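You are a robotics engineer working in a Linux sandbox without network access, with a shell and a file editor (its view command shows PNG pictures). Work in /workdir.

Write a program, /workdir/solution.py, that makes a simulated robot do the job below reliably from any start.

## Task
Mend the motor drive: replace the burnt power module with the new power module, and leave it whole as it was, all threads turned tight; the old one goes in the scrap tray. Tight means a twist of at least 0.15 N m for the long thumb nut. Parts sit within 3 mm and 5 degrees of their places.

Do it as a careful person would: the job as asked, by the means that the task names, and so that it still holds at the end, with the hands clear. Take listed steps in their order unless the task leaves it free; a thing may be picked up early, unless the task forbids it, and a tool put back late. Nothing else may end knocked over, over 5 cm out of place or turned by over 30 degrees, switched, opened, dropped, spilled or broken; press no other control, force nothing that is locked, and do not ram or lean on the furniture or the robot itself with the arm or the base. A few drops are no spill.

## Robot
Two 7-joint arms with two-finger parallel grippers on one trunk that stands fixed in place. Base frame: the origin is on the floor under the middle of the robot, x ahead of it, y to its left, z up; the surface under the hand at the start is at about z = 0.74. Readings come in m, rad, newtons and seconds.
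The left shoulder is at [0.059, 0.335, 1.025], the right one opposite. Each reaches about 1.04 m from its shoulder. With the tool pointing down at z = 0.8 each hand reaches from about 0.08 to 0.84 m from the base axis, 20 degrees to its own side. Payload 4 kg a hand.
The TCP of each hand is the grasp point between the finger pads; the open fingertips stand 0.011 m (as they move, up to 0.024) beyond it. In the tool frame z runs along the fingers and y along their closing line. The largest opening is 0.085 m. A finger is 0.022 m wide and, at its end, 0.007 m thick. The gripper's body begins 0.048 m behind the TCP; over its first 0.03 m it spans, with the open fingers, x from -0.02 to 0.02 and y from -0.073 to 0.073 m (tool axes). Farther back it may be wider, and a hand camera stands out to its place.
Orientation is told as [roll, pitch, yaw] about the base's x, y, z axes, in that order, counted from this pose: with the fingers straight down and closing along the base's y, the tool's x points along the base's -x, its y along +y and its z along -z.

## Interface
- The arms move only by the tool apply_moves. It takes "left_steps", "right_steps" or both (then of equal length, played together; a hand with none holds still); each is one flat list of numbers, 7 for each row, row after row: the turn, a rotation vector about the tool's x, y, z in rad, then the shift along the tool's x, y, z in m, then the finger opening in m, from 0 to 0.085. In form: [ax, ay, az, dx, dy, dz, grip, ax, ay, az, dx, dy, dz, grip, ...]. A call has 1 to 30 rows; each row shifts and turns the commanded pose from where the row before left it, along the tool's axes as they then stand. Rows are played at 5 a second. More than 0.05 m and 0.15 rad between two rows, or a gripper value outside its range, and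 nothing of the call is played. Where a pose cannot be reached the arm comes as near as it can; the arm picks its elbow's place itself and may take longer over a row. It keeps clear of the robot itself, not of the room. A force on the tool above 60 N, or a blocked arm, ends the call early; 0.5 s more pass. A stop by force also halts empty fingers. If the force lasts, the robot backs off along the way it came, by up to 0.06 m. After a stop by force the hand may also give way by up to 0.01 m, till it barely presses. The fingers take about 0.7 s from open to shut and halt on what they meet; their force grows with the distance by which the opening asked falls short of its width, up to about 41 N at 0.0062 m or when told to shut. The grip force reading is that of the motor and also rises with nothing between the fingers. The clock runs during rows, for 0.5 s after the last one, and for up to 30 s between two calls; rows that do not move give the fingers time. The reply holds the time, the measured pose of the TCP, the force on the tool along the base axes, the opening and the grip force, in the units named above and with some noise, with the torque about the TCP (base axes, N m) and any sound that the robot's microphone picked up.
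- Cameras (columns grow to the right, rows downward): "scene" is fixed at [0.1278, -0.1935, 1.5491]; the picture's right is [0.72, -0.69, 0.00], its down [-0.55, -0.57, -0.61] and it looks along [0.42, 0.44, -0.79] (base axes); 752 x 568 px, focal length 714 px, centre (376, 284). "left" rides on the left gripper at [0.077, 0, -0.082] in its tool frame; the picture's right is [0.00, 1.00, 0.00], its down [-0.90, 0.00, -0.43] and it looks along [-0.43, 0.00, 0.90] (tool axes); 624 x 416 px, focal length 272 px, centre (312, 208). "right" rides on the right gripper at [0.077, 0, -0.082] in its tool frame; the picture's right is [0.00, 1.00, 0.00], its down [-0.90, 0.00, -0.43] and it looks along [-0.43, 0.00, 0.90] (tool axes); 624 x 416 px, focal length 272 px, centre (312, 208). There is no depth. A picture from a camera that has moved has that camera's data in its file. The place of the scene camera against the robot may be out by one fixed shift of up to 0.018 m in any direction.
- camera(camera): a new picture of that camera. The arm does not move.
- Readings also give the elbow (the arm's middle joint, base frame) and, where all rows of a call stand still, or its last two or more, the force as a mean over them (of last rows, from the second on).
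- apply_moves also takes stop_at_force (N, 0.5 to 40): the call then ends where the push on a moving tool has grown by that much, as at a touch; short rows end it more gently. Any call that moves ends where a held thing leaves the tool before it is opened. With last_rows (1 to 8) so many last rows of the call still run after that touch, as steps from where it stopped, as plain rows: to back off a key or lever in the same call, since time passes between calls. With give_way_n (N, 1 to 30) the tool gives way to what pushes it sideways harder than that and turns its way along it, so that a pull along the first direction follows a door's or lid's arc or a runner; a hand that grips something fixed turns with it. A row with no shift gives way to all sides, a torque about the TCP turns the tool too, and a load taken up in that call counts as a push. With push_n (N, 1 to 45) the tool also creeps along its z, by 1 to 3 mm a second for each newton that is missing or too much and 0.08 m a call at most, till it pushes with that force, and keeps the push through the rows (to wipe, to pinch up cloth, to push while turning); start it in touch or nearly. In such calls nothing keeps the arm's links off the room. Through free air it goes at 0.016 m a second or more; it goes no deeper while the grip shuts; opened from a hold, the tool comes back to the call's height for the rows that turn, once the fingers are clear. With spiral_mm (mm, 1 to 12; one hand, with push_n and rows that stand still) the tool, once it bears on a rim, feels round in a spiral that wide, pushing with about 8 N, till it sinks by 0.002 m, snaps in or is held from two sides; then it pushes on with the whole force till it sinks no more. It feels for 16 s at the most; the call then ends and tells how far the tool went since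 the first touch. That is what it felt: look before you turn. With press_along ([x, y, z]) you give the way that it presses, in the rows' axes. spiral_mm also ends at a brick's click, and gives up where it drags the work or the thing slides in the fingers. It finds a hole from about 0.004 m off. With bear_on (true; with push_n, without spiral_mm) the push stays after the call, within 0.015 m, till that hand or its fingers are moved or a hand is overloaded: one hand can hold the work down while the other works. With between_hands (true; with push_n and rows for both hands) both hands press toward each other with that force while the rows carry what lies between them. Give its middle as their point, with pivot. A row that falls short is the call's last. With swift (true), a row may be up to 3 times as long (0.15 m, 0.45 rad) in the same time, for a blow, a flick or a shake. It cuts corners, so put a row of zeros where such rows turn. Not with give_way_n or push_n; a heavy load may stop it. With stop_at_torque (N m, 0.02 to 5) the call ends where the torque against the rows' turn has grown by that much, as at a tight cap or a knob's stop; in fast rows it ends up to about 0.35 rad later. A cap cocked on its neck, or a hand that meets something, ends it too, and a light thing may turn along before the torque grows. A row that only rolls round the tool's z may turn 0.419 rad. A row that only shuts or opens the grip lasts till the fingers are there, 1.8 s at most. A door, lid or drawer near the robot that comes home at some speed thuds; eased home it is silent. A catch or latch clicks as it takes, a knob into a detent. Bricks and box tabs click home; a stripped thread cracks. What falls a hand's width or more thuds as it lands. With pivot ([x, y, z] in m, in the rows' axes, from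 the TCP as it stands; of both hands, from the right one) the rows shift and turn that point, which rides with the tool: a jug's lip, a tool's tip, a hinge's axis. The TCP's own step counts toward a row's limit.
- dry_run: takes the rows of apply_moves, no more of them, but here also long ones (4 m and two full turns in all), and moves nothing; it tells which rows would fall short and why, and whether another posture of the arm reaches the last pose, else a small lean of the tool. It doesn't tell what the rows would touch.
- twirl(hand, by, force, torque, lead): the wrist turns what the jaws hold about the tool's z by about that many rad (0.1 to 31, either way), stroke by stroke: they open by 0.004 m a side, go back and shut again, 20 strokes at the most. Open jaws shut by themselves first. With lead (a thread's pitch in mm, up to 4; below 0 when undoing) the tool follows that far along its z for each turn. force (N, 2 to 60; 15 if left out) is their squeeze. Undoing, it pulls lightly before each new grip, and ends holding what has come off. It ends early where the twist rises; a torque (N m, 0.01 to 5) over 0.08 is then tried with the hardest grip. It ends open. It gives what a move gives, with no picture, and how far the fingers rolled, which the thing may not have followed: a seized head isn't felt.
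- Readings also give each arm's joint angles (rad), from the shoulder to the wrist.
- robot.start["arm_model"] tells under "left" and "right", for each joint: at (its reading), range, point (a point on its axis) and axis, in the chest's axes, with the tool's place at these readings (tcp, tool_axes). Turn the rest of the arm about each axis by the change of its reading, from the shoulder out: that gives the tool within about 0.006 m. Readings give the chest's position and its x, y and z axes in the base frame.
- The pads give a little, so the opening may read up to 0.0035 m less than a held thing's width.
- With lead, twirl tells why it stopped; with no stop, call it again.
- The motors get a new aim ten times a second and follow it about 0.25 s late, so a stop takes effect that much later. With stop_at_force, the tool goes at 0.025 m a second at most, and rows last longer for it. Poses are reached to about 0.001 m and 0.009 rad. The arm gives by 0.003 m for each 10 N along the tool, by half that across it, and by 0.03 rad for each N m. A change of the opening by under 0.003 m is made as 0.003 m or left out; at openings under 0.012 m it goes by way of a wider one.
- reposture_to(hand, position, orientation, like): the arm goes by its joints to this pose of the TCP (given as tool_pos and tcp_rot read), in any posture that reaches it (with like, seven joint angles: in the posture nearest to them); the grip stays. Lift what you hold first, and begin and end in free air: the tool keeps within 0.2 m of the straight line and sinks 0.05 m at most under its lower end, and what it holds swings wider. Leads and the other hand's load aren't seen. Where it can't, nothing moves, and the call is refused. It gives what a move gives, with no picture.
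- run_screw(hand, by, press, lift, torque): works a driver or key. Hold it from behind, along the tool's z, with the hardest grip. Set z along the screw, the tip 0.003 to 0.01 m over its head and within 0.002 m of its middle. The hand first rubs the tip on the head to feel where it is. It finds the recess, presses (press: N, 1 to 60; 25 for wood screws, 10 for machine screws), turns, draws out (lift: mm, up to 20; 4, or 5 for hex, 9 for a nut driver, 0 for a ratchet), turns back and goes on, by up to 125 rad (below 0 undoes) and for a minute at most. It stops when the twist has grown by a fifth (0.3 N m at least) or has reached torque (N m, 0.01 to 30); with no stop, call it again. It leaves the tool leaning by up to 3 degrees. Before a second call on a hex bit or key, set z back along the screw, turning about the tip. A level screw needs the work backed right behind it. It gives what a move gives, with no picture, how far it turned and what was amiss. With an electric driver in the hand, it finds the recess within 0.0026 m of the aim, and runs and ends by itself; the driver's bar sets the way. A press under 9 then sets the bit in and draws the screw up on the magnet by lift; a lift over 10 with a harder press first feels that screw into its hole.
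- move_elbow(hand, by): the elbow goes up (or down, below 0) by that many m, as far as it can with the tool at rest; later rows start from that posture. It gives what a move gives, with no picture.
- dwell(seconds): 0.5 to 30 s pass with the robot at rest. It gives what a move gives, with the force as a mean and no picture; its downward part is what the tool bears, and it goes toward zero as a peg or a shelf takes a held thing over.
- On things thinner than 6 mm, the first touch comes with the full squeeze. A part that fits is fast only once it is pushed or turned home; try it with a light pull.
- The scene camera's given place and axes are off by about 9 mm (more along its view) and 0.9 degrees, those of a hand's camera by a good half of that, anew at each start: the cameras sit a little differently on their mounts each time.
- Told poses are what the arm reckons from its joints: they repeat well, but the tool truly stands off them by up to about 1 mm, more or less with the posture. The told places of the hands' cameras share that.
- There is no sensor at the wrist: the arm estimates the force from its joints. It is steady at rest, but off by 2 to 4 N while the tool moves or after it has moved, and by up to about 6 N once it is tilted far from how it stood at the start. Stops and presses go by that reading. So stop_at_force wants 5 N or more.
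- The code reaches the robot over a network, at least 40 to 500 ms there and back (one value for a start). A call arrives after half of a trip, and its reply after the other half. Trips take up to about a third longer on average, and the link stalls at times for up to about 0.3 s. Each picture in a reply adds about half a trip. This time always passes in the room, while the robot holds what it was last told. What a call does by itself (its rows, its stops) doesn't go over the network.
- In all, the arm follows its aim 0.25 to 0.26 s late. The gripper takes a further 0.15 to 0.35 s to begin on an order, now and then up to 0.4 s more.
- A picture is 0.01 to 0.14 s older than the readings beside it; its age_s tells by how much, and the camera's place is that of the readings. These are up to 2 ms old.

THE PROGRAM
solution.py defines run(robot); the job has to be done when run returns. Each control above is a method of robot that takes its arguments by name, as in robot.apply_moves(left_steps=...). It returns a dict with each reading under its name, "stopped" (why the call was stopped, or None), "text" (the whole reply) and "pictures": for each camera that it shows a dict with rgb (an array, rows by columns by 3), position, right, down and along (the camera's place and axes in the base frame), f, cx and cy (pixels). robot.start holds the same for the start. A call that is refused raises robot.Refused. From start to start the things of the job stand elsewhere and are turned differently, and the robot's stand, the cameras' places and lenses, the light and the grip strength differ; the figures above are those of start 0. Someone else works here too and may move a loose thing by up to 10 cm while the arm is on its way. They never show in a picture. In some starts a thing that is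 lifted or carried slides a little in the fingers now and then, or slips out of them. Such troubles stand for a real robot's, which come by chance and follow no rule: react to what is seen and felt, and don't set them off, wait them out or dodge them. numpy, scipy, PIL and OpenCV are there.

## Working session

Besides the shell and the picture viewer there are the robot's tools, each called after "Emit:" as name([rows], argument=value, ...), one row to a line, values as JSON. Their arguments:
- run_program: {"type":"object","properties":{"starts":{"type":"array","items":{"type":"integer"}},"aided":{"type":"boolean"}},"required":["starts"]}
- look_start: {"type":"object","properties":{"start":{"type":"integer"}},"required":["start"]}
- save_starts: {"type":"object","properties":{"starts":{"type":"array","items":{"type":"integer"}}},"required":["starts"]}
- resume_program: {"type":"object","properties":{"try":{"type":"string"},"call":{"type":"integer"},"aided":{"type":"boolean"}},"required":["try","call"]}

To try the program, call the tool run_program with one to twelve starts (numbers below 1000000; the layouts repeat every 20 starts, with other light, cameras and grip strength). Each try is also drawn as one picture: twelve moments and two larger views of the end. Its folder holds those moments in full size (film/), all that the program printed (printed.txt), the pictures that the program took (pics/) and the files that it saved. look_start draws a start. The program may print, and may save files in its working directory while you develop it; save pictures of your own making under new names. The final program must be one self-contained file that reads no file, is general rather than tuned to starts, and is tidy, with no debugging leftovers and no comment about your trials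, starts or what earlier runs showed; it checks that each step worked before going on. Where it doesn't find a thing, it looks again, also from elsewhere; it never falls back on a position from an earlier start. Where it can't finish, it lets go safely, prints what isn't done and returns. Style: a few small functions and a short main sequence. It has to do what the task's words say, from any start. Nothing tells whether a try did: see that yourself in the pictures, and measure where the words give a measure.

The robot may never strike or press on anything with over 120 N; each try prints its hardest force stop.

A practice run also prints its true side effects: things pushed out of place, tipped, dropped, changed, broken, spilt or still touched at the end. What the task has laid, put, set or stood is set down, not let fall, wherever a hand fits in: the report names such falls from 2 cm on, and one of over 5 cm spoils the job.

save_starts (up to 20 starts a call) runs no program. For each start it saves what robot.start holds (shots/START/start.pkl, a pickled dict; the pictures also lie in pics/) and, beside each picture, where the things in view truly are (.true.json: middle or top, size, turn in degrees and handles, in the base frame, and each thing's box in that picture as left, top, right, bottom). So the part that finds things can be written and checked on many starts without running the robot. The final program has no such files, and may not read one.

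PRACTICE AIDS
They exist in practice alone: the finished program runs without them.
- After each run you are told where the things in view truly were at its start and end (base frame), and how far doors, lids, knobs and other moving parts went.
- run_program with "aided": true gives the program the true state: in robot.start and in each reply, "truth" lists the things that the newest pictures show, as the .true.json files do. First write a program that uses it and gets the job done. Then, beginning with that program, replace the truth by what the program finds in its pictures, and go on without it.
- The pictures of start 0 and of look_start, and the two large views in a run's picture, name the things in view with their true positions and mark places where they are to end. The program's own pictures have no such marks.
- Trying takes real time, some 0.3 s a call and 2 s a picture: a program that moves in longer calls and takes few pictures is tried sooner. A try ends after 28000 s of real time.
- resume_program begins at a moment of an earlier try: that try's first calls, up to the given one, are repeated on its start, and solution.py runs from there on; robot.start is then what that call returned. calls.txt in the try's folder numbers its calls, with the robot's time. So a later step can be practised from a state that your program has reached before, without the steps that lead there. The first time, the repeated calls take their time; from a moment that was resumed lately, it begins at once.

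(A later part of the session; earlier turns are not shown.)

```bash
cd /workdir && wc -l src/*.py dev/*.py && cat build.sh && cat src/a_shapes.py
```

```text
   170 src/a_shapes.py
   162 src/b_vision.py
   218 src/c_scene.py
   119 src/d_arm.py
   366 src/e_job.py
    85 src/z_dev.py
    55 dev/ba.py
    62 dev/base.py
    99 dev/gather.py
   119 dev/mock.py
    11 dev/mont.py
    42 dev/replay.py
    20 dev/t1.py
    11 dev/t10.py
    18 dev/t2.py
    24 dev/t3.py
    39 dev/t4.py
    19 dev/t5.py
    28 dev/t6.py
    29 dev/t7.py
    18 dev/t8.py
    33 dev/t9.py
   153 dev/vis.py
    32 dev/vis0.py
  1932 total
#!/bin/bash
# build.sh [dev files...] : concatenates the sources into solution.py
cd /workdir; cat src/a_shapes.py src/b_vision.py src/c_scene.py src/d_arm.py src/e_job.py "$@" > solution.py; python -m py_compile solution.py; wc -l solution.py
"""Replace the burnt power module of the motor drive with the new one.

Things are found by their colours, then placed exactly by fitting models of their edges to the
pictures of the hand cameras. Poses are 4 x 4 matrices in metres; shapes are given in millimetres.
A thing's frame lies in the middle of its foot. A hand's frame lies in its TCP, with z up the
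fingers, y along their closing line and the camera towards -x.
"""
import re
from itertools import product

import cv2
import numpy as np
from numpy.linalg import inv, norm
from scipy.ndimage import distance_transform_edt
from scipy.spatial.distance import cdist
from scipy.spatial.transform import Rotation

MM = 0.001
BENCH = 0.74
REACH = 0.69
TRAVEL_HEIGHT = 0.87
THREAD_PITCH_MM = 0.8
LEAD = THREAD_PITCH_MM * MM / (2 * np.pi)
TIGHT_TWIST = 0.28
UPRIGHT = np.radians(8)
MOST_LEAN = np.radians(60)
GOOD_SCORE = 0.35


class Mishap(Exception):
    """A step went wrong and may be tried again."""


class Failure(Exception):
    """The job cannot be finished."""


# ---------------------------------------------------------------- geometry

def pose(shift=(0, 0, 0), turn=(0, 0, 0)):
    T = np.eye(4)
    T[:3, :3], T[:3, 3] = Rotation.from_rotvec(turn).as_matrix(), shift
    return T


def level(point, yaw=0.0):
    return pose(point, (0, 0, yaw))


def spin(angle):
    return pose(turn=(0, 0, angle))


def pitch(angle):
    return pose(turn=(0, angle, 0))


def raised(T, by):
    return pose((0, 0, by)) @ T


def mapped(T, points):
    return np.asarray(points) @ T[:3, :3].T + T[:3, 3]


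def turn_of(T):
    return Rotation.from_matrix(T[:3, :3]).as_rotvec()


def heading(T):
    return np.arctan2(-T[0, 1], T[1, 1])


def tilt(T):
    return np.arccos(np.clip(T[2, 2], -1, 1))


def distance(A, B):
    return norm(A[:3, 3] - B[:3, 3])


def wrap(angle):
    return (angle + np.pi) % (2 * np.pi) - np.pi


def unit(v):
    return v / (norm(v, axis=-1, keepdims=True) + 1e-12)


class Prism:
    """A convex solid. Each row of edges is a point, a direction and the two faces' normals."""

    def __init__(self, outline, low, high):
        outline = np.array(outline, float) * MM
        rings = [np.c_[outline, np.full(len(outline), z * MM)] for z in (low, high)]
        sides = unit(np.cross(np.roll(rings[0], -1, 0) - rings[0], (0, 0, 1)))
        self.corners = np.vstack(rings)
        self.normals = np.vstack([sides, (0, 0, -1), (0, 0, 1)])
        self.offsets = (self.corners @ self.normals.T).max(0)
        lines = [(*self.corners[i::len(outline)], sides[i - 1], sides[i]) for i in range(len(outline))]
        lines += [(ring[i - 1], ring[i], sides[i - 1], cap)
                  for ring, cap in zip(rings, self.normals[-2:]) for i in range(len(outline))]
        self.edges = np.array([(point, unit(b - a), *faces) for a, b, *faces in lines for point
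                               in np.linspace(a, b, 2 * round(norm(b - a) / (3 * MM)) + 1)[1::2]])

    def contains(self, points):
        return (points @ self.normals.T < self.offsets).all(1)

    def blocks(self, eye, points):
        """Which of the points it hides from the eye."""
        rate = (points - eye) @ self.normals.T + 1e-12
        crossing = (self.offsets - 0.2 * MM - self.normals @ eye) / rate
        enter, leave = np.where(rate < 0, crossing, 0).max(1), np.where(rate > 0, crossing, 1).min(1)
        return enter < np.minimum(leave, 1)


def box(length, width, low, high, x=0, y=0):
    corners = np.array([(1, 1), (-1, 1), (-1, -1), (1, -1)]) * (length, width) / 2
    return Prism(corners + (x, y), low, high)


def rod(diameter, low, high, x=0, y=0):
    angles = np.linspace(0, 2 * np.pi, max(8, round(diameter * 1.5)), endpoint=False)
    return Prism(np.c_[np.cos(angles), np.sin(angles)] * diameter / 2 + (x, y), low, high)


def blank(prism):
    """The solid without its edges, for where these do not show in pictures."""
    prism.edges = prism.edges[:0]
    return prism


def finger_length(opening):
    """How far the fingertips stand beyond the TCP."""
    return 0.0243 - 2.5 * (opening - 0.011) ** 2


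def hand_shape(opening):
    half, tip = opening / 2 / MM, -finger_length(opening) / MM
    return [box(50, 150, 62, 110)] + [part for side in (1, -1) for part in (
        box(23, 9, tip - 1, tip + 40, y=side * (half + 3.5)),
        box(26, 12, tip + 10, tip + 45, y=side * (half + 10)),
        box(38, 44, tip + 40, tip + 80, y=side * (half + 22)))]


def points_of(bodies):
    """Points along all the edges of these (shape, pose) pairs."""
    return np.vstack([mapped(T, prism.edges[:, 0]) for shape, T in bodies for prism in shape])


BOARD = [box(159, 95, 2, 12), box(152, 88, 12, 13.4), box(54, 34, 13.4, 18.8), box(51, 31, 18.8, 18.9),
         *[rod(8.5, 13.4, 26.6, x, 35) for x in (-66, -53, 53, 66)],
         *[box(21.6, 9.6, 13.4, 24.6, x, -37) for x in (-61, 61)],
         *[part for x in (-44, 44) for part in (rod(9, 13.4, 29.2, x), rod(4.8, 29.2, 47, x))]]
MODULE = [box(57.5, 36.3, 5, 17.8), Prism([(28.9, 18.3), (19.8, 18.3), (28.9, 9.2)], 17.8, 17.9),
          Prism([(24.5, 6.5), (17, 14), (-24.5, 14), (-24.5, -14), (24.5, -14)], 0, 5)]
COOLER = [box(112, 44, 0, 4.7), blank(box(53.5, 43, 4.7, 27)), *[box(53.5, 0.1, 4.7, 27.2, y=y) for y in (-22, 22)],
          *[rod(6.3, 4.7, 4.8, x) for x in (-44, 44)]]
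NUT = [rod(10.5, 0, 22.5), rod(25.2, 22.5, 33.8), rod(5.3, 33.8, 33.9)]
TRAY = [blank(box(106, 126, 0, 4)), *[box(0.1, 116, 25.5, 25.6, x=x) for x in (-55.3, 55.3)],
        *[box(96, 0.1, 25.5, 25.6, y=y) for y in (-65.3, 65.3)]]
WRIST_AND_CAMERA = [rod(100, 62, 300), box(70, 70, 60, 125, x=-80)]

SOCKET = pose((0, 0, 14.7 * MM))
COOLER_SEAT = pose((0, 0, 33.6 * MM))
STUDS = [pose((x * MM, 0, 38.8 * MM)) for x in (-44, 44)]
THREAD_LENGTH = 5 * MM
TRAY_FLOOR = pose((0, 0, 4 * MM))
```

```bash
cd /workdir && cat src/b_vision.py
```

```text
# ---------------------------------------------------------------- vision

def colour_masks(rgb):
    """Sorts the pixels by their colour against that of the blue bench."""
    levels = np.log(cv2.blur(rgb, (3, 3)) + 8)
    r, g, b = levels.transpose(2, 0, 1)
    bluish = (b - r > 0.2) & (b - r < 0.8) & (b > g) & (g > r) & (b >= min(4.3, np.median(b)))
    r, g, b = (levels - np.median(levels[bluish] if bluish.any() else levels[0], 0)).transpose(2, 0, 1)
    warm, green = r - b, g - (r + b) / 2
    masks = dict(bench=(abs(warm) < 0.2) & (abs(green) < 0.05) & (g > -0.9) & (g < 0.4),
                 red=r - g > 0.7, green=(green > 0.15) & (g > r),
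                 blue=(b > -1) & ((warm < -0.25) | (warm < 0.25) & (green < -0.05)))
    masks["brown"] = ~np.any(list(masks.values()), 0)
    masks["black"] = masks["brown"] & (np.maximum(r, g) < -0.5)
    return masks


def hull(pixels):
    return cv2.convexHull(np.float32(pixels))[:, 0]


def centroid(polygon):
    moments = cv2.moments(polygon)
    return np.array([moments["m10"], moments["m01"]]) / (moments["m00"] + 1e-9)


def overlap(one, other):
    common = cv2.intersectConvexConvex(one, other)[0]
    return common / (cv2.contourArea(one) + cv2.contourArea(other) - common)


class View:
    """A picture from a hand's camera; mount is the correction to the camera's told pose."""

    def __init__(self, picture, hand, mount):
        self.rgb = picture["rgb"].astype(np.float32)
        self.focal, self.centre = picture["f"], np.array([picture["cx"], picture["cy"]]) - 0.5
        self.told, self.hand, self.mount = camera_pose(picture), hand, mount
        self.masks = colour_masks(self.rgb)
        self.slopes = np.gradient(cv2.GaussianBlur(self.rgb, (0, 0), 0.8), axis=(1, 0))

    @property
    def camera(self):
        return self.told @ self.mount

    def pixels(self, points, nudge=np.eye(4)):
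        local = mapped(inv(self.camera @ nudge), points)
        return self.centre + self.focal * local[..., :2] / np.maximum(local[..., 2:], 0.01)

    def point_at(self, pixel, height):
        ray = self.camera[:3, :3] @ np.r_[pixel - self.centre, self.focal]
        return self.camera[:3, 3] + ray * (height - self.camera[2, 3]) / min(ray[2], -1)

    def sample(self, image, points):
        """The image's values where the points show; 0 outside the picture."""
        pixels = np.float32(self.pixels(points)).reshape(len(points), -1, 2)
        return cv2.remap(np.float32(image), pixels, None, cv2.INTER_LINEAR).reshape(points.shape[:-1])

    def silhouette(self, bodies):
        mask = np.zeros(self.rgb.shape[:2], np.uint8)
        for shape, T in bodies:
            for prism in shape:
                cv2.fillConvexPoly(mask, np.int32(hull(self.pixels(mapped(T, prism.corners))).round()), 1)
        return mask > 0

    def hidden(self, points, bodies):
        pixels = self.pixels(points)
        hidden = ((pixels < 2) | (pixels > np.array(self.rgb.shape[1::-1]) - 3)).any(1)
        for shape, T in [*bodies, self.hand]:
            eye, local = mapped(inv(T), self.camera[:3, 3]), mapped(inv(T), points)
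            hidden |= np.any([prism.blocks(eye, local) for prism in shape], 0)
        return hidden

    def edges(self, bodies, others):
        """Points on the bodies' visible edges, and the edges' normals in the picture."""
        pairs = []
        for shape, T in bodies:
            edges = np.vstack([prism.edges for prism in shape])
            sight = mapped(inv(T), self.camera[:3, 3]) - edges[:, 0]
            facing = (np.einsum("ij,ikj->ik", sight, edges[:, 2:]) > 0).sum(1)
            sharp = (edges[:, 2] * edges[:, 3]).sum(1) < 0.5
            edges = edges[(facing == 1) | (facing == 2) & sharp]
            pairs.append(mapped(T, [edges[:, 0], edges[:, 0] + MM * edges[:, 1]]))
        pairs = np.hstack(pairs)
        points, ahead = pairs[:, ~self.hidden(pairs[0], [*bodies, *others])]
        return points, unit(self.pixels(ahead) - self.pixels(points))[:, ::-1] * (1, -1)

    def matches(self, pixels, normals, blur):
        """How far along each normal the picture has an edge, and how sure that is (0 to 1)."""
        steps = np.arange(-3 * blur - 1, 3 * blur + 1.1, 0.5)
        grid = np.float32(pixels[:, None] + steps[:, None] * normals[:, None])
        gx, gy = (cv2.remap(slope, grid, None, cv2.INTER_CUBIC) for slope in self.slopes)
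        nx, ny = normals.T[:, :, None, None]
        across, along = norm(gx * nx + gy * ny, axis=2), norm(gx * ny - gy * nx, axis=2)
        before, here, after = across[:, :-2], across[:, 1:-1], across[:, 2:]
        strength = (here - along[:, 1:-1] - 2).clip(0) * (here > before) * (here >= after)
        offsets = steps[1:-1] + ((after - before) / (2 * here - before - after + 1e-6)).clip(-1, 1) / 4
        weights = strength / (strength + 8) * np.exp(-0.5 * (offsets / blur) ** 2)
        total = weights.sum(1)
        return (weights * offsets).sum(1) / (total + 1e-9), total / (total + 0.3)


def camera_pose(picture):
    axes = np.transpose([picture["right"], picture["down"], picture["along"]])
    return pose(picture["position"], Rotation.from_matrix(axes).as_rotvec())


def fit(bodies, views, spread, others=(), axes=np.eye(4), blur=6.0, slack=(0,) * 6):
    """The motion that lays the bodies' edges on those in the views, and the share that then match.

    spread tells how far they may shift along and turn about the axes; slack tells the same for
    the camera's mount, which is corrected in place.
    """
    frame = pose(points_of(bodies).mean(0), turn_of(axes))
    scale, x, support = np.r_[spread, slack], np.zeros(12), 0.0
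    seen = [(view, *view.edges(bodies, others)) for view in views]

    def motion(x):
        return frame @ pose(x[:3] * scale[:3], x[3:6] * scale[3:6]) @ inv(frame)

    def nudge(x):
        return pose(x[6:9] * scale[6:9], x[9:] * scale[9:])

    for width in np.geomspace(blur, 0.7, 14):
        A, b, sure = np.eye(12), -x, []
        for view, points, normals in (entry for entry in seen if len(entry[1])):
            pixels = view.pixels(mapped(motion(x), points), nudge(x))
            offsets, weights = view.matches(pixels, normals, width)
            J = np.zeros((12, len(points)))
            for i in np.flatnonzero(scale):
                y = x + 0.01 * np.eye(12)[i]
                J[i] = 100 * ((view.pixels(mapped(motion(y), points), nudge(y)) - pixels) * normals).sum(1)
            A, b = A + (J * weights) @ J.T / width ** 2, b + J @ (weights * offsets) / width ** 2
            sure += list(weights)
        x = x + np.linalg.solve(A, b) * (1.5 if width > 1 else 1)
        support = sum(sure) / (len(sure) + 10)
    views[0].mount[:] = views[0].mount @ nudge(x)
    return motion(x), support


def blobs(view, colour, covered):
    """The outlines of the patches of this colour, and of the things on the bench that have some."""
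    for mask in (view.masks[colour], ~view.masks["bench"]):
        mask = cv2.morphologyEx(np.uint8(mask & ~covered), cv2.MORPH_OPEN, np.ones((2, 2)))
        mask = cv2.morphologyEx(mask, cv2.MORPH_CLOSE, np.ones((5, 5)))
        count, labels, stats, _ = cv2.connectedComponentsWithStats(mask)
        for label in range(1, count):
            if stats[label, cv2.CC_STAT_AREA] > 100 and view.masks[colour][labels == label].mean() > 0.1:
                yield hull(np.argwhere(labels == label)[:, ::-1])


def pose_in_blob(view, corners, attitude, floor, blob):
    """Stands the corners on the floor so that they show in the blob; gives the overlap and pose."""
    points = mapped(attitude, corners)
    shift = np.array([0, 0, floor - points[:, 2].min()])
    middle = points.mean(0) + shift
    aim = view.point_at(centroid(blob), middle[2])
    shift += aim - middle
    shift += aim - view.point_at(centroid(hull(view.pixels(points + shift))), middle[2])
    return overlap(hull(view.pixels(points + shift)), blob), pose(shift) @ attitude
```

```bash
cd /workdir && cat src/c_scene.py
```

```text
# ---------------------------------------------------------------- what stands where

ON_BENCH = (0.005, 0.005, 0, 0, 0, 0.05)
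IN_HAND = (0.003, 0.001, 0.005, 0, 0, 0.01)
ANYHOW = (0.003, 0.003, 0.003, 0.1, 0.1, 0.1)
GRID_STEP = 0.01
GRID = np.stack(np.mgrid[0.1:0.85:GRID_STEP, -0.45:0.45:GRID_STEP, BENCH:BENCH + 1], -1)[:, :, 0]


class Thing:
    """Its pose is kept relative to its carrier: a hand, another thing, or None for the bench."""

    rests, middle = [np.eye(4)], 0.0

    def __init__(self, name, shape, colour, carrier=None, seat=None):
        self.name, self.shape, self.colour = name, shape, colour
        self.carrier, self.local, self.lost = carrier, seat, carrier is None
        self.corners = np.vstack([np.zeros(3), *[prism.corners for prism in shape]])
        self.radius = norm(self.corners[:, :2], axis=1).max()

    @property
    def pose(self):
        return self.carrier.pose @ self.local if self.carrier else self.local

    @property
    def known(self):
        return not self.lost and not getattr(self.carrier, "lost", False)

    def put(self, T, carrier):
        self.carrier, self.local, self.lost = carrier, inv(carrier.pose) @ T if carrier else T, False

    def lose(self, why):
        self.put(self.pose, None)
        self.lost = True
        return Mishap(f"the {self.name} {why}")

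    def lowest(self, T):
        return mapped(T, self.corners)[:, 2].min()

    def centre(self, T):
        return mapped(T, (0, 0, self.middle))


class Part(Thing):
    """A thing to be handled.

    middle is the height over its foot at which it is gripped, entry how deep it sinks into its
    place on the drive, and rests are the ways it can lie, as turns in degrees.
    """

    def __init__(self, name, shape, colour, middle, entry, rests, carrier=None, seat=None):
        super().__init__(name, shape, colour, carrier, seat)
        self.middle, self.entry = middle, entry
        self.rests = [pose(turn=np.radians([*turn, 0])) for turn in [(0, 0), *rests]]

    def width(self, grasp):
        return np.ptp(self.corners @ grasp[:3, 1])

    def facing(self):
        """The hand's heading for gripping it: across its width, the camera where its top points."""
        x, y, up = self.pose[:3, :3].T
        across = y if abs(y[2]) < max(0.5, abs(x[2])) else x
        if self.shape is NUT and norm(up[:2]) > np.sin(UPRIGHT):
            across = np.cross(up, (0, 0, 1))
        yaw = np.arctan2(-across[0], across[1])
        return yaw + np.pi * (up[:2] @ (np.cos(yaw), np.sin(yaw)) > np.sin(UPRIGHT))

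    def grasp(self, yaw, lean=0.0):
        """The pose, in its own frame, of a hand that grips its middle and keeps off the floor."""
        hand = level(self.centre(self.pose), yaw) @ pitch(lean)
        width = self.width(inv(self.pose) @ hand)
        hand = hand @ pose((0, 0, finger_length(width) - 7.5 * MM))
        gap = points_of([(hand_shape(width), hand)])[:, 2].min() - self.lowest(self.pose)
        return inv(self.pose) @ raised(hand, max(0, 1.5 * MM - gap))

    def grasps(self):
        """The ways of gripping it from above."""
        count = 4 if self.shape is not NUT else 12 if tilt(self.pose) < UPRIGHT else 2
        grasps = [self.grasp(self.facing() + 2 * np.pi * k / count) for k in range(count)]
        return [grasp for grasp in grasps if self.width(grasp) < 0.066]


def best_of(fits):
    return max(fits, key=lambda pair: pair[0], default=(0.0, None))


def corner_contrast(view, T):
    """How much the module's white corner outshines the face beside it."""
    corner = np.array([(27, 16, 18), (25, 16.5, 18), (27, 14, 18)]) * MM
    beside = np.array([(26, 6, 18), (21, 11, 18), (16, 16.5, 18)]) * MM
    return np.subtract(*view.sample(view.rgb[..., 0], mapped(T, [corner, beside])).mean(1))


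class Scene:
    def __init__(self):
        faces = [(180, 0), (90, 0), (-90, 0), (0, 90), (0, -90)]
        self.drive = drive = Thing("motor drive", BOARD, "green")
        self.tray = Thing("scrap tray", TRAY, "red")
        self.new = Part("new power module", MODULE, "blue", 0.0114, 0.005, faces)
        self.burnt = Part("burnt power module", MODULE, "brown", 0.0114, 0.005, faces, drive, SOCKET)
        self.cooler = Part("cooler", COOLER, "black", 0.012, 0.015, faces[:3], drive, COOLER_SEAT)
        self.nuts = [Part("thumb nut", NUT, "red", 0.0281, 0.005, [(0, 73), (0, 90), (0, 180)], drive, stud)
                     for stud in STUDS]
        self.things = [drive, self.tray, self.new, self.burnt, self.cooler, *self.nuts]
        self.bare, self.tight = np.zeros(GRID.shape[:2], bool), False

    def around(self, thing):
        """The bodies of the other things whose places are known."""
        return [(other.shape, other.pose) for other in self.things if other.known and other is not thing]

    def riders(self, thing, T):
        return [(other.shape, T @ other.local) for other in self.things if other.carrier is thing]

    def is_over(self, thing, point, margin=0.0):
        if not thing.known:
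            return False
        return (abs(mapped(inv(thing.pose), point)) < thing.corners.max(0) + margin)[:2].all()

    def examine(self, thing, T, view, spread, axes=np.eye(4), blur=6.0):
        """Fits the thing, starting from pose T; gives a score (about 0.6 if right) and the pose."""
        others = self.around(thing) + ([] if thing.known else self.riders(thing, T))
        motion, support = fit([(thing.shape, T)], [view], spread, others, axes, blur)
        area = view.silhouette([(thing.shape, motion @ T)]) & ~view.silhouette([view.hand])
        coloured, bare = (view.masks[name][area].sum() / (area.sum() + 50) for name in (thing.colour, "bench"))
        return support * min(1, coloured / 0.15) * (1 - bare), motion @ T

    def refit(self, thing, view, spread, axes=np.eye(4)):
        """Updates the pose of a thing, and tells whether it is about where it was."""
        fits = [self.examine(thing, thing.pose, view, spread, axes, blur) for blur in (2, 6)]
        if distance(fits[1][1], thing.pose) > 2 * MM:
            fits.append(self.examine(thing, fits[1][1], view, spread, axes))
        score, T = best_of(fits)
        if score > GOOD_SCORE:
            thing.put(T, thing.carrier)
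        return score > GOOD_SCORE

    def follow(self, thing, view):
        """The same for a thing that is not in the hand; it is a mishap if the thing has gone."""
        resting = thing.carrier or abs(thing.lowest(thing.pose) - BENCH) < 0.1 * MM
        if not self.refit(thing, view, ON_BENCH if resting else ANYHOW):
            raise thing.lose("is not where it was")
        if thing is self.new and not thing.carrier and tilt(thing.pose) < UPRIGHT:
            if corner_contrast(view, thing.pose @ spin(np.pi)) > corner_contrast(view, thing.pose) + 30:
                thing.put(thing.pose @ spin(np.pi), None)
                raise Mishap(f"the {thing.name} lies the other way round")

    def seat_score(self, part, seat, view):
        """How well the view agrees with the part sitting in this place on the drive."""
        score, T = self.examine(part, self.drive.pose @ seat, view, ON_BENCH, blur=2)
        return score * (distance(T, self.drive.pose @ seat) < 3 * MM)

    def free_seats(self, part):
        places = [(MODULE, SOCKET), (COOLER, COOLER_SEAT),
                  *[(NUT, raised(stud, THREAD_LENGTH / 2)) for stud in STUDS]]
        taken = [other.local for other in self.things if other.carrier is self.drive]
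        return [seat for shape, seat in places if shape is part.shape and self.drive.known
                and all(distance(seat, local) > 4 * MM for local in taken)]

    def guesses(self, thing, view):
        """Rough poses of the thing, on the bench or on the drive, that would explain a blob in the view."""
        alike = [(other.shape, other.pose) for other in self.things
                 if other.known and other.colour == thing.colour]
        corners = np.vstack([thing.corners, *[points_of([rider])[::9] for rider in self.riders(thing, np.eye(4))]])
        for blob, rest, height in product(blobs(view, thing.colour, view.silhouette([view.hand, *alike])),
                                          thing.rests, (0, 0.016, 0.038)):
            point = view.point_at(centroid(blob), BENCH + height + 0.01)
            if self.is_over(self.drive, point, 0.01 if height else -0.01) == bool(height):
                tries = [pose_in_blob(view, corners, spin(yaw) @ rest, BENCH + height, blob)
                         for yaw in np.radians(range(0, 360, 15))]
                tries.sort(key=lambda pair: -pair[0])
                yield from ((share, T, ANYHOW if height else ON_BENCH) for share, T in tries[:3] if share > 0.5)

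    def match(self, thing, view):
        """The score and pose of the best fit of the thing anywhere in the view."""
        guesses = sorted(self.guesses(thing, view), key=lambda guess: -guess[0])[:18]
        fits = [(*self.examine(thing, T, view, spread, blur=10), spread) for _, T, spread in guesses]
        if not fits:
            return 0.0, None
        _, best, spread = best_of(fits)
        centre, before = thing.centre(best), best if thing.local is None else thing.pose
        fits = [self.examine(thing, level(centre, k * np.pi / 2) @ pose(-centre) @ best, view, spread)
                for k in range(4)]
        return max(fits, key=lambda pair: pair[0] + 0.01 * pair[1][:2, 0] @ before[:2, 0])

    def search(self, thing, view):
        """Looks for a lost thing in the whole view and tells whether it was found."""
        score, T = self.match(thing, view)
        seated, seat = best_of((self.seat_score(thing, seat, view), seat) for seat in self.free_seats(thing))
        if seated > max(GOOD_SCORE, score - 0.1):
            thing.put(self.drive.pose @ seat, self.drive)
        elif score > GOOD_SCORE:
            scrapped = thing is self.burnt and self.is_over(self.tray, thing.centre(T), -0.02)
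            thing.put(T, self.tray if scrapped else None)
        return thing.known

    def free_spots(self, part, handy):
        """Places with bare bench round them, best first: roomy, handy and near the drive."""
        free = np.uint8(self.bare)
        for body in self.around(part):
            cells = (points_of([body])[:, :2] - GRID[0, 0, :2]) / GRID_STEP
            cv2.fillConvexPoly(free, np.int32(hull(cells[:, ::-1]).round()), 0)
        room = distance_transform_edt(np.pad(free, 1))[1:-1, 1:-1] * GRID_STEP - part.radius
        merit = np.minimum(room, 0.06) + 0.02 * handy - 0.03 * norm(GRID - self.drive.pose[:3, 3], axis=2)
        roomy = (room > 0.015) & (GRID[..., 0] > 0.28)
        return GRID[roomy][np.argsort(-merit[roomy])][::5]

    def has_room(self, part, hand, opening):
        """Whether a hand at this pose keeps clear of all but the part."""
        points = mapped(inv(hand), points_of(self.around(part)))
        return not any(prism.contains(points).any() for prism in hand_shape(opening) + WRIST_AND_CAMERA)

    def skyline(self, part, goal):
        """The height of the tallest thing beside the part's way to the goal."""
        points = points_of(self.around(part))
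        way = np.linspace(part.pose[:2, 3], goal[:2, 3], 30)
        return points[cdist(points[:, :2], way).min(1) < part.radius + 0.02, 2].max(initial=BENCH)
```

```bash
cd /workdir && cat src/d_arm.py
```

```text
# ---------------------------------------------------------------- the arms

class Arm:
    def __init__(self, robot, side):
        self.robot, self.side, self.sign = robot, side, 1 if side == "left" else -1
        self.shoulder = np.array([0.06, 0.335 * self.sign])
        self.opening, self.load, self.mount, self.calibrated = 0.085, None, np.eye(4), False
        self.note(robot.start)
        self.lens = inv(self.pose) @ camera_pose(robot.start["pictures"][side])

    def note(self, reply):
        """Takes in the readings, and notices if what the hand held is gone."""
        turn = Rotation.from_euler("xyz", reply[f"{self.side}_tcp_rot"]).as_rotvec()
        self.pose = pose(reply[f"{self.side}_tool_pos"], turn)
        self.width, self.wrist = reply[f"{self.side}_width"], reply[f"{self.side}_joint angles"][6]
        if self.load and self.width < 0.008:
            part, self.load = self.load, None
            raise part.lose("slipped out of the fingers")
        return reply

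    def view(self, picture=None):
        picture = picture or self.robot.camera(camera=self.side)["pictures"][self.side]
        self.pose = camera_pose(picture) @ inv(self.lens)
        return View(picture, (hand_shape(self.width), self.pose), self.mount)

    def span(self, point):
        return norm(point[..., :2] - self.shoulder, axis=-1)

    def bearing(self, point):
        return np.arctan2(*(point[:2] - self.shoulder)[::-1])

    def wrist_at(self, T):
        """The last joint's angle at this pose; 0, mid range, with the camera on the far side."""
        return wrap(np.pi - self.sign * (heading(T) - self.bearing(T[:3, 3])))

    def strain(self, T):
        """How hard this pose is to reach; above 1, too hard."""
        wrist = mapped(T, (0, 0, 0.31))
        return max(abs(self.wrist_at(T)) / 2.6, (self.span(wrist) - 0.45) / (REACH - 0.45))

    def path(self, goal, step):
        """Poses on the straight way to the goal, turning the way round that the wrist allows."""
        swing = wrap(heading(goal) - heading(self.pose))
        if abs(swing) > 0.1:
            wanted = (self.sign * (self.wrist - self.wrist_at(goal))
                      + self.bearing(goal[:3, 3]) - self.bearing(self.pose[:3, 3]))
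            swing = wanted + wrap(swing - wanted)
        shift, attitude = goal[:3, 3] - self.pose[:3, 3], pose(turn=turn_of(self.pose))
        lean = turn_of(inv(level(shift, swing) @ attitude) @ goal)
        count = int(max(norm(shift) / step, (abs(swing) + norm(lean)) / 0.14)) + 1
        return [level(self.pose[:3, 3] + shift * t, swing * t) @ attitude @ pose(turn=lean * t)
                for t in np.linspace(0, 1, count + 1)]

    def play(self, steps, **options):
        """Plays these motions of the hand's frame, and tells whether something stopped them."""
        rows = [[*turn_of(step) * (-1, 1, -1), *step[:3, 3] * (-1, 1, -1), self.opening] for step in steps]
        for first in range(0, len(rows), 30):
            flat = np.ravel(rows[first:first + 30]).tolist()
            reply = self.note(self.robot.apply_moves(**{f"{self.side}_steps": flat}, **options))
            if "out of reach" in reply["text"]:
                raise Mishap(f"the {self.side} arm fell short")
            if reply["stopped"]:
                return True
        return False

    def touches(self, goal, step=0.002, force=5):
        """Moves gently towards the goal, and tells whether it met something."""
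        path = self.path(goal, step)
        return self.play([inv(a) @ b for a, b in zip(path, path[1:])], stop_at_force=force)

    def move(self, goal):
        path = self.path(goal, 0.02 if self.load else 0.04)
        if self.play([inv(a) @ b for a, b in zip(path, path[1:])] + [np.eye(4)]):
            raise Mishap(f"the {self.side} arm was stopped")

    def rise(self, height):
        if self.pose[2, 3] < height - 2 * MM:
            self.move(raised(self.pose, height - self.pose[2, 3]))

    def travel(self, goal, height=TRAVEL_HEIGHT):
        """Goes to a pose over the goal, keeping the TCP at this height at least."""
        self.rise(height)
        self.move(raised(goal, max(0, height - goal[2, 3])))

    def jaws(self, opening):
        self.opening = min(opening, 0.085)
        self.play([np.eye(4)])

    def twirl(self, by, force, torque):
        """Turns a nut; gives the angle that the fingers rolled, and why they stopped."""
        lead = THREAD_PITCH_MM * np.sign(by)
        reply = self.note(self.robot.twirl(hand=self.side, by=by, force=force, torque=torque, lead=lead))
        self.opening = 0 if reply[f"{self.side}_gripper_force"] > 5 else self.width
        rolled = re.search(r"rolled: (-?[\d.]+)", reply["text"])
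        return float(rolled[1]) if rolled else 0.0, reply["stopped"] or ""

    def roll(self, **options):
        """Turns the hand a little clockwise, and gives the twist against that."""
        row = [0, 0, 0.07, 0, 0, 0, self.opening]
        reply = self.note(self.robot.apply_moves(**{f"{self.side}_steps": row}, **options))
        return reply[f"{self.side}_torque"][2]

    def feels_tight(self):
        """Tries the nut between the open fingers, with a light push that keeps the drive from turning."""
        opening, idle = self.opening, np.mean([self.roll() for _ in range(4)])
        self.jaws(0)
        tight = any(self.roll(push_n=8) - idle > TIGHT_TWIST for _ in range(12))
        self.jaws(opening)
        return tight

    def park(self):
        """Takes the hand clear of the work, with the arm in its plain posture."""
        self.rise(TRAVEL_HEIGHT + 0.05)
        place = np.array([0.42, 0.48 * self.sign, 1.0])
        yaw = self.bearing(place) + np.pi
        self.note(self.robot.reposture_to(hand=self.side, position=place.tolist(), orientation=[0, 0, wrap(yaw)],
                                          like=[-0.38, 0.3, 0, 1.6, 0, 1.25, 0]))
```

```bash
cd /workdir && cat src/e_job.py
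```

```text
# ---------------------------------------------------------------- handling

class Worker:
    """Works with one arm at a time; the other one is parked."""

    def __init__(self, robot):
        self.scene = Scene()
        self.arms = [Arm(robot, side) for side in ("right", "left")]

    def switch(self, arm):
        if arm is not self.arm and not self.arm.load:
            self.arm.park()
            self.arm = arm

    def choose_arm(self, point):
        if self.arm.span(point) > REACH - 0.04:
            self.switch(min(self.arms, key=lambda arm: arm.span(point)))

    # ------------------------------------------------------------ looking

    def look(self):
        view = self.arm.view()
        self.scene.bare |= view.sample(view.masks["bench"], GRID) > 0.5
        return view

    def look_over(self, point, turn=0.0, height=TRAVEL_HEIGHT, lean=0.0):
        arm = self.arm
        share = min(1, (REACH - 0.3 * (height - TRAVEL_HEIGHT) - 0.3 * lean) / arm.span(point))
        place = arm.shoulder + share * (point[:2] - arm.shoulder)
        arm.travel(level((*place, height), arm.bearing(place) + np.pi + turn) @ pitch(lean))
        return self.look()

    def find(self, thing):
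        """Looks for a lost thing, first where it last was, then all over the bench."""
        lookouts = [(np.array([x, y]), turn, 1.0)
                    for turn, x, y in product((0, 1.6), (0.5, 0.35, 0.65), (-0.12, 0.12))]
        if thing.local is not None:
            lookouts = [(thing.pose[:3, 3], turn, 0.9) for turn in (0, 1.6, -1.6)] + lookouts
        for point, turn, height in lookouts:
            self.choose_arm(point)
            if self.scene.search(thing, self.look_over(point, turn, height)):
                return
        raise Failure(f"the {thing.name} is nowhere to be seen")

    def calibrate(self, arm):
        """Learns how the hand's camera sits on its mount, from several views of the whole drive."""
        drive = self.scene.drive
        self.switch(arm)
        views = [self.look_over(drive.pose[:3, 3], turn, lean=lean)
                 for turn, lean in ((-2, 0), (0, 0.3), (0, 0), (2, 0))]
        arm.mount[:] = np.eye(4)
        for blur in (12, 4):
            whole = [(drive.shape, drive.pose), *self.scene.riders(drive, drive.pose)]
            motion, _ = fit(whole, views, ON_BENCH, blur=blur, slack=(0.004,) * 3 + (0.008,) * 3)
            drive.put(motion @ drive.pose, None)
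        for view in views:
            self.scene.follow(drive, view)
        self.look_over(drive.pose[:3, 3], height=1.0)
        arm.calibrated = True

    def survey(self):
        """Checks both cameras, then takes a closer look at the tray and the new module."""
        for arm in self.arms:
            if not arm.calibrated:
                self.calibrate(arm)
        for thing in (self.scene.tray, self.scene.new):
            thing.lost = True
            self.find(thing)

    def follow(self, part):
        """Takes a new look at a part that is not in the hand."""
        self.scene.follow(part.carrier or part, self.look())

    def check_hold(self, view):
        """Sees how the part sits in the fingers now."""
        self.scene.refit(self.arm.load, view, IN_HAND, self.arm.pose)

    def verify(self, part):
        """Makes sure that a part which was let go is where it should be."""
        scene, view = self.scene, self.look()
        if part.carrier is not scene.drive:
            return scene.follow(part, view)
        scene.follow(scene.drive, view)
        if scene.seat_score(part, part.local, view) < GOOD_SCORE:
            raise part.lose("does not sit in its place")

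    # ------------------------------------------------------------ picking and placing

    def approach(self, part, grasp):
        """Lowers the open fingers round the part, watching it all the way."""
        arm = self.arm
        arm.rise(TRAVEL_HEIGHT)
        arm.jaws(part.width(grasp) + 0.02)
        arm.travel(part.pose @ grasp)
        self.follow(part)
        arm.move(raised(part.pose @ grasp, 0.035))
        self.follow(part)
        if arm.touches(part.pose @ grasp, step=0.005, force=8):
            raise (part.carrier or part).lose("was met too early")
        self.follow(part)
        if distance(arm.pose, part.pose @ grasp) > 4 * MM:
            raise Mishap(f"the {part.name} has moved")
        arm.move(part.pose @ grasp)

    def pick(self, part, grasp):
        arm = self.arm
        if part.shape is NUT and part.carrier:
            self.unscrew(part)
            part.put(arm.pose @ inv(grasp), None)
        else:
            self.approach(part, grasp)
            arm.jaws(0)
        if abs(arm.width - part.width(grasp)) > 6 * MM:
            raise part.lose("was missed")
        part.put(part.pose, arm)
        arm.load = part

    def carry(self, part, goal):
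        """Takes the held part over its goal, no higher than the things on its way call for."""
        arm, hand = self.arm, goal @ inv(part.local)
        floor = max(self.scene.skyline(part, goal), part.lowest(goal) + part.entry)
        height = floor + 0.012 + arm.pose[2, 3] - part.lowest(part.pose)
        if max(tilt(hand), tilt(arm.pose)) > UPRIGHT:
            height = max(height, floor + 0.07)
        arm.rise(height)
        self.check_hold(self.look())
        arm.travel(goal @ inv(part.local), height)

    def line_up(self, part, target, seat, height):
        """Holds the part this high over its seat, as seen in the pictures."""
        tolerance = 0.4 * MM if target is self.scene.drive else 3 * MM
        for _ in range(4):
            view = self.look()
            self.check_hold(view)
            if target:
                self.scene.follow(target, view)
            wanted = raised(placed(target, seat), height)
            shift, turn = wanted[:3, 3] - part.pose[:3, 3], turn_of(inv(wanted) @ part.pose)
            if abs(shift[2]) < 2 * MM and norm(shift[:2]) < tolerance and norm(turn) < 0.015:
                return
            self.arm.move(wanted @ inv(part.local))

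    def lower(self, part, target, seat):
        """Lowers the held part till it bears on something, and tells whether that is its seat."""
        arm, height = self.arm, part.entry + 0.007
        self.line_up(part, target, seat, height)
        touched = arm.touches(raised(arm.pose, -height - 0.007))
        self.check_hold(self.look())
        gap = part.pose[2, 3] - placed(target, seat)[2, 3]
        if touched and abs(gap) < (2.3 * MM if target is self.scene.drive else 6 * MM):
            return True
        arm.move(raised(arm.pose, height))
        return False

    def place(self, part, target, seat):
        """Sets the held part on its seat, given in the target's frame, and lets go."""
        arm = self.arm
        self.carry(part, placed(target, seat))
        if not any(self.lower(part, target, seat) for _ in range(3)):
            self.scene.bare &= norm(GRID - part.pose[:3, 3], axis=2) > part.radius + 0.02
            if part is self.scene.new:
                part.local = part.local @ spin(np.pi)
            raise Mishap(f"the {part.name} does not go into its place")
        goal = placed(target, seat)
        if target is not self.scene.drive:
            goal = pose((*part.pose[:2, 3], goal[2, 3]), turn_of(goal))
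        part.put(goal, target)
        arm.load = None
        arm.jaws(arm.width + 0.02)
        arm.move(raised(arm.pose, 0.035))

    def can_move(self, part, arm, grasp, goal):
        """Whether the arm reaches the part and its goal with this grasp, and the hand has room."""
        hands = [goal @ grasp] if arm.load else [goal @ grasp, part.pose @ grasp]
        return (all(arm.strain(hand) < 1 for hand in hands)
                and all(self.scene.has_room(part, hand, part.width(grasp) + 0.02) for hand in hands))

    def ways_aside(self, part):
        """Each arm, grasp and goal that would put the part on the bench, turned towards upright if can be."""
        def effort(option):
            arm, grasp = option
            return arm.strain(part.pose @ grasp) + 0.5 * (arm is not self.arm) + 20 * part.width(grasp)

        angle = min(tilt(part.pose), np.pi / 2)
        frame = level(part.centre(part.pose), part.facing())
        ways = [(0, sorted(product(self.arms, part.grasps()), key=effort))]
        if self.arm.load:
            ways = [(0, [(self.arm, inv(part.local))])]
        elif angle > UPRIGHT and part.grasps():
            grasp = part.grasp(part.facing(), min(0, MOST_LEAN - angle))
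            ways.insert(0, (angle, sorted(product(self.arms, [grasp]), key=effort)))
        spots = self.scene.free_spots(part, sum(arm.span(GRID) < REACH - 0.05 for arm in self.arms))
        for turn, options in ways:
            for (arm, grasp), spot in product(options, spots[:40]):
                goal = level(spot, arm.bearing(spot) + arm.sign * np.pi / 2) @ pitch(turn) @ inv(frame) @ part.pose
                if tilt(goal) < UPRIGHT:
                    goal = level(goal[:3, 3], heading(goal))
                yield arm, grasp, raised(goal, BENCH - part.lowest(goal))

    def set_aside(self, part):
        way = next((way for way in self.ways_aside(part) if self.can_move(part, *way)), None)
        if not way:
            raise Failure(f"there is no way to move the {part.name}")
        (arm, grasp, goal), upright = way, tilt(part.pose) < UPRIGHT
        if not arm.load:
            self.switch(arm)
            self.pick(part, grasp)
        self.place(part, None, goal)
        if upright:
            self.verify(part)
        else:
            part.lost = True
            self.find(part)

    def install(self, part, target, seat, symmetry=1):
        """Puts a part in its place, or first on the bench if the hand cannot take it there as it lies."""
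        def effort(option):
            arm, grasp, seat = option
            strains = [arm.strain(T @ grasp) for T in (part.pose, target.pose @ seat)]
            return max(strains) + 0.1 * sum(strains) + 0.3 * (arm is not self.arm) + 30 * part.width(grasp)

        seats = [seat @ spin(2 * np.pi * k / symmetry) for k in range(symmetry)]
        for arm, grasp, seat in sorted(product(self.arms, part.grasps(), seats), key=effort):
            if tilt(part.pose) < UPRIGHT and self.can_move(part, arm, grasp, target.pose @ seat):
                self.switch(arm)
                self.pick(part, grasp)
                self.place(part, target, seat)
                return self.verify(part)
        self.set_aside(part)

    # ------------------------------------------------------------ threads

    def reach_for_nut(self, nut, height):
        """Puts the open fingers round a nut on its stud, the TCP this high over the bench."""
        point = np.r_[nut.pose[:2, 3], BENCH + height]
        if norm(self.arm.pose[:3, 3] - point) < 0.01:
            self.follow(nut)
            self.arm.move(level((*nut.pose[:2, 3], BENCH + height), heading(self.arm.pose)))
        else:
            self.choose_arm(point)
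            hands = [level(point, heading(self.scene.drive.pose) + yaw) for yaw in (0, np.pi)]
            self.approach(nut, inv(nut.pose) @ min(hands, key=lambda hand: abs(self.arm.wrist_at(hand))))

    def turn_nut(self, nut, by, force, torque):
        """One spell of turning, with the fingers clear of the cooler's fins; tells why it ended."""
        self.reach_for_nut(nut, 0.087 + max(by, 0) * LEAD)
        rolled, stop = self.arm.twirl(by, force, torque)
        rise = 0 if by > 0 and "torque" in stop else np.clip(rise_of(nut) - rolled * LEAD, 0, THREAD_LENGTH)
        nut.local = raised(nut.local, rise - rise_of(nut))
        return stop

    def unscrew(self, nut):
        if not any("come off" in self.turn_nut(nut, -16, 20, 0.6) for _ in range(6)):
            raise Failure("a thumb nut does not come off its stud")

    def run_down(self, nut):
        """Screws a nut down almost to the cooler, which one tight nut alone would lever up."""
        for _ in range(5):
            if rise_of(nut) > 1.5 * MM:
                self.turn_nut(nut, min(16, (rise_of(nut) - 0.8 * MM) / LEAD), 15, 0.2)
        self.arm.move(raised(self.arm.pose, 0.035))
        self.verify(nut)

    def tighten(self, nut):
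        for _ in range(5):
            if rise_of(nut) < 0.1 * MM:
                self.arm.rise(TRAVEL_HEIGHT)
                self.reach_for_nut(nut, 0.0905)
                if self.arm.feels_tight():
                    return
            self.turn_nut(nut, 14, 15, 0.2)
        self.set_aside(nut)
        raise Mishap("a thumb nut did not get tight")

    def finish(self):
        """Tightens the nuts, tries the first one again, and takes a last look at the whole."""
        scene = self.scene
        for nut in (scene.nuts[1], *scene.nuts):
            self.tighten(nut)
        for part in (*scene.nuts, scene.cooler):
            self.look_over(part.pose[:3, 3])
            self.verify(part)
        scene.tight = True

    def recover(self):
        """Takes the hand up, finds what is lost, and sets down what the hand holds."""
        arm = self.arm
        if not arm.load and arm.opening <= arm.width - MM:
            arm.jaws(arm.width + 0.02)
        arm.rise(TRAVEL_HEIGHT)
        for thing in self.scene.things:
            if thing.lost:
                self.find(thing)
        if arm.load:
            self.set_aside(arm.load)


# ---------------------------------------------------------------- the job

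def placed(target, seat):
    return target.pose @ seat if target else seat


def rise_of(nut):
    """How far a nut on its stud stands over its seat."""
    return nut.local[2, 3] - STUDS[0][2, 3]


def next_step(worker):
    """Does the next thing that the job needs, going by where the parts are now."""
    scene, drive = worker.scene, worker.scene.drive
    fitted = [part for part in (*scene.nuts, scene.cooler) if part.carrier is drive]
    high = [nut for nut in scene.nuts if nut in fitted and rise_of(nut) > 1.5 * MM]
    loose = [nut for nut in scene.nuts if nut not in fitted]
    if not all(arm.calibrated for arm in worker.arms):
        worker.survey()
    elif fitted and not (scene.new.carrier is drive and scene.cooler in fitted):
        worker.set_aside(fitted[0])
    elif scene.burnt.carrier is not scene.tray:
        worker.install(scene.burnt, scene.tray, TRAY_FLOOR, symmetry=4)
    elif scene.new.carrier is not drive:
        worker.install(scene.new, drive, SOCKET)
    elif scene.cooler not in fitted:
        worker.install(scene.cooler, drive, COOLER_SEAT)
    elif high:
        worker.run_down(high[0])
    elif loose:
        stud = max(STUDS, key=lambda stud: min(distance(stud, part.local) for part in fitted))
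        worker.install(loose[0], drive, raised(stud, THREAD_LENGTH), symmetry=4)
    else:
        worker.finish()


def not_done(scene):
    aims = {"scrap the burnt module": scene.burnt.carrier is scene.tray,
            "put in the new module": scene.new.carrier is scene.drive,
            "put back the cooler and tighten its nuts": scene.tight}
    return [aim for aim, done in aims.items() if not done]


def run(robot):
    worker = Worker(robot)
    for arm in worker.arms:
        view = arm.view(robot.start["pictures"][arm.side])
        for thing in worker.scene.things:
            if thing.lost:
                worker.scene.search(thing, view)
        arm.park()
    troubled = True
    for _ in range(40):
        try:
            if troubled:
                worker.recover()
            troubled = False
            next_step(worker)
        except Mishap as mishap:
            troubled = True
            print(f"Trying again: {mishap}.")
        except (Failure, robot.Refused) as failure:
            print(f"Stopped: {failure}.")
            break
        if not not_done(worker.scene):
            break
    print("Not done:", not_done(worker.scene))
    worker.arm.park()
```

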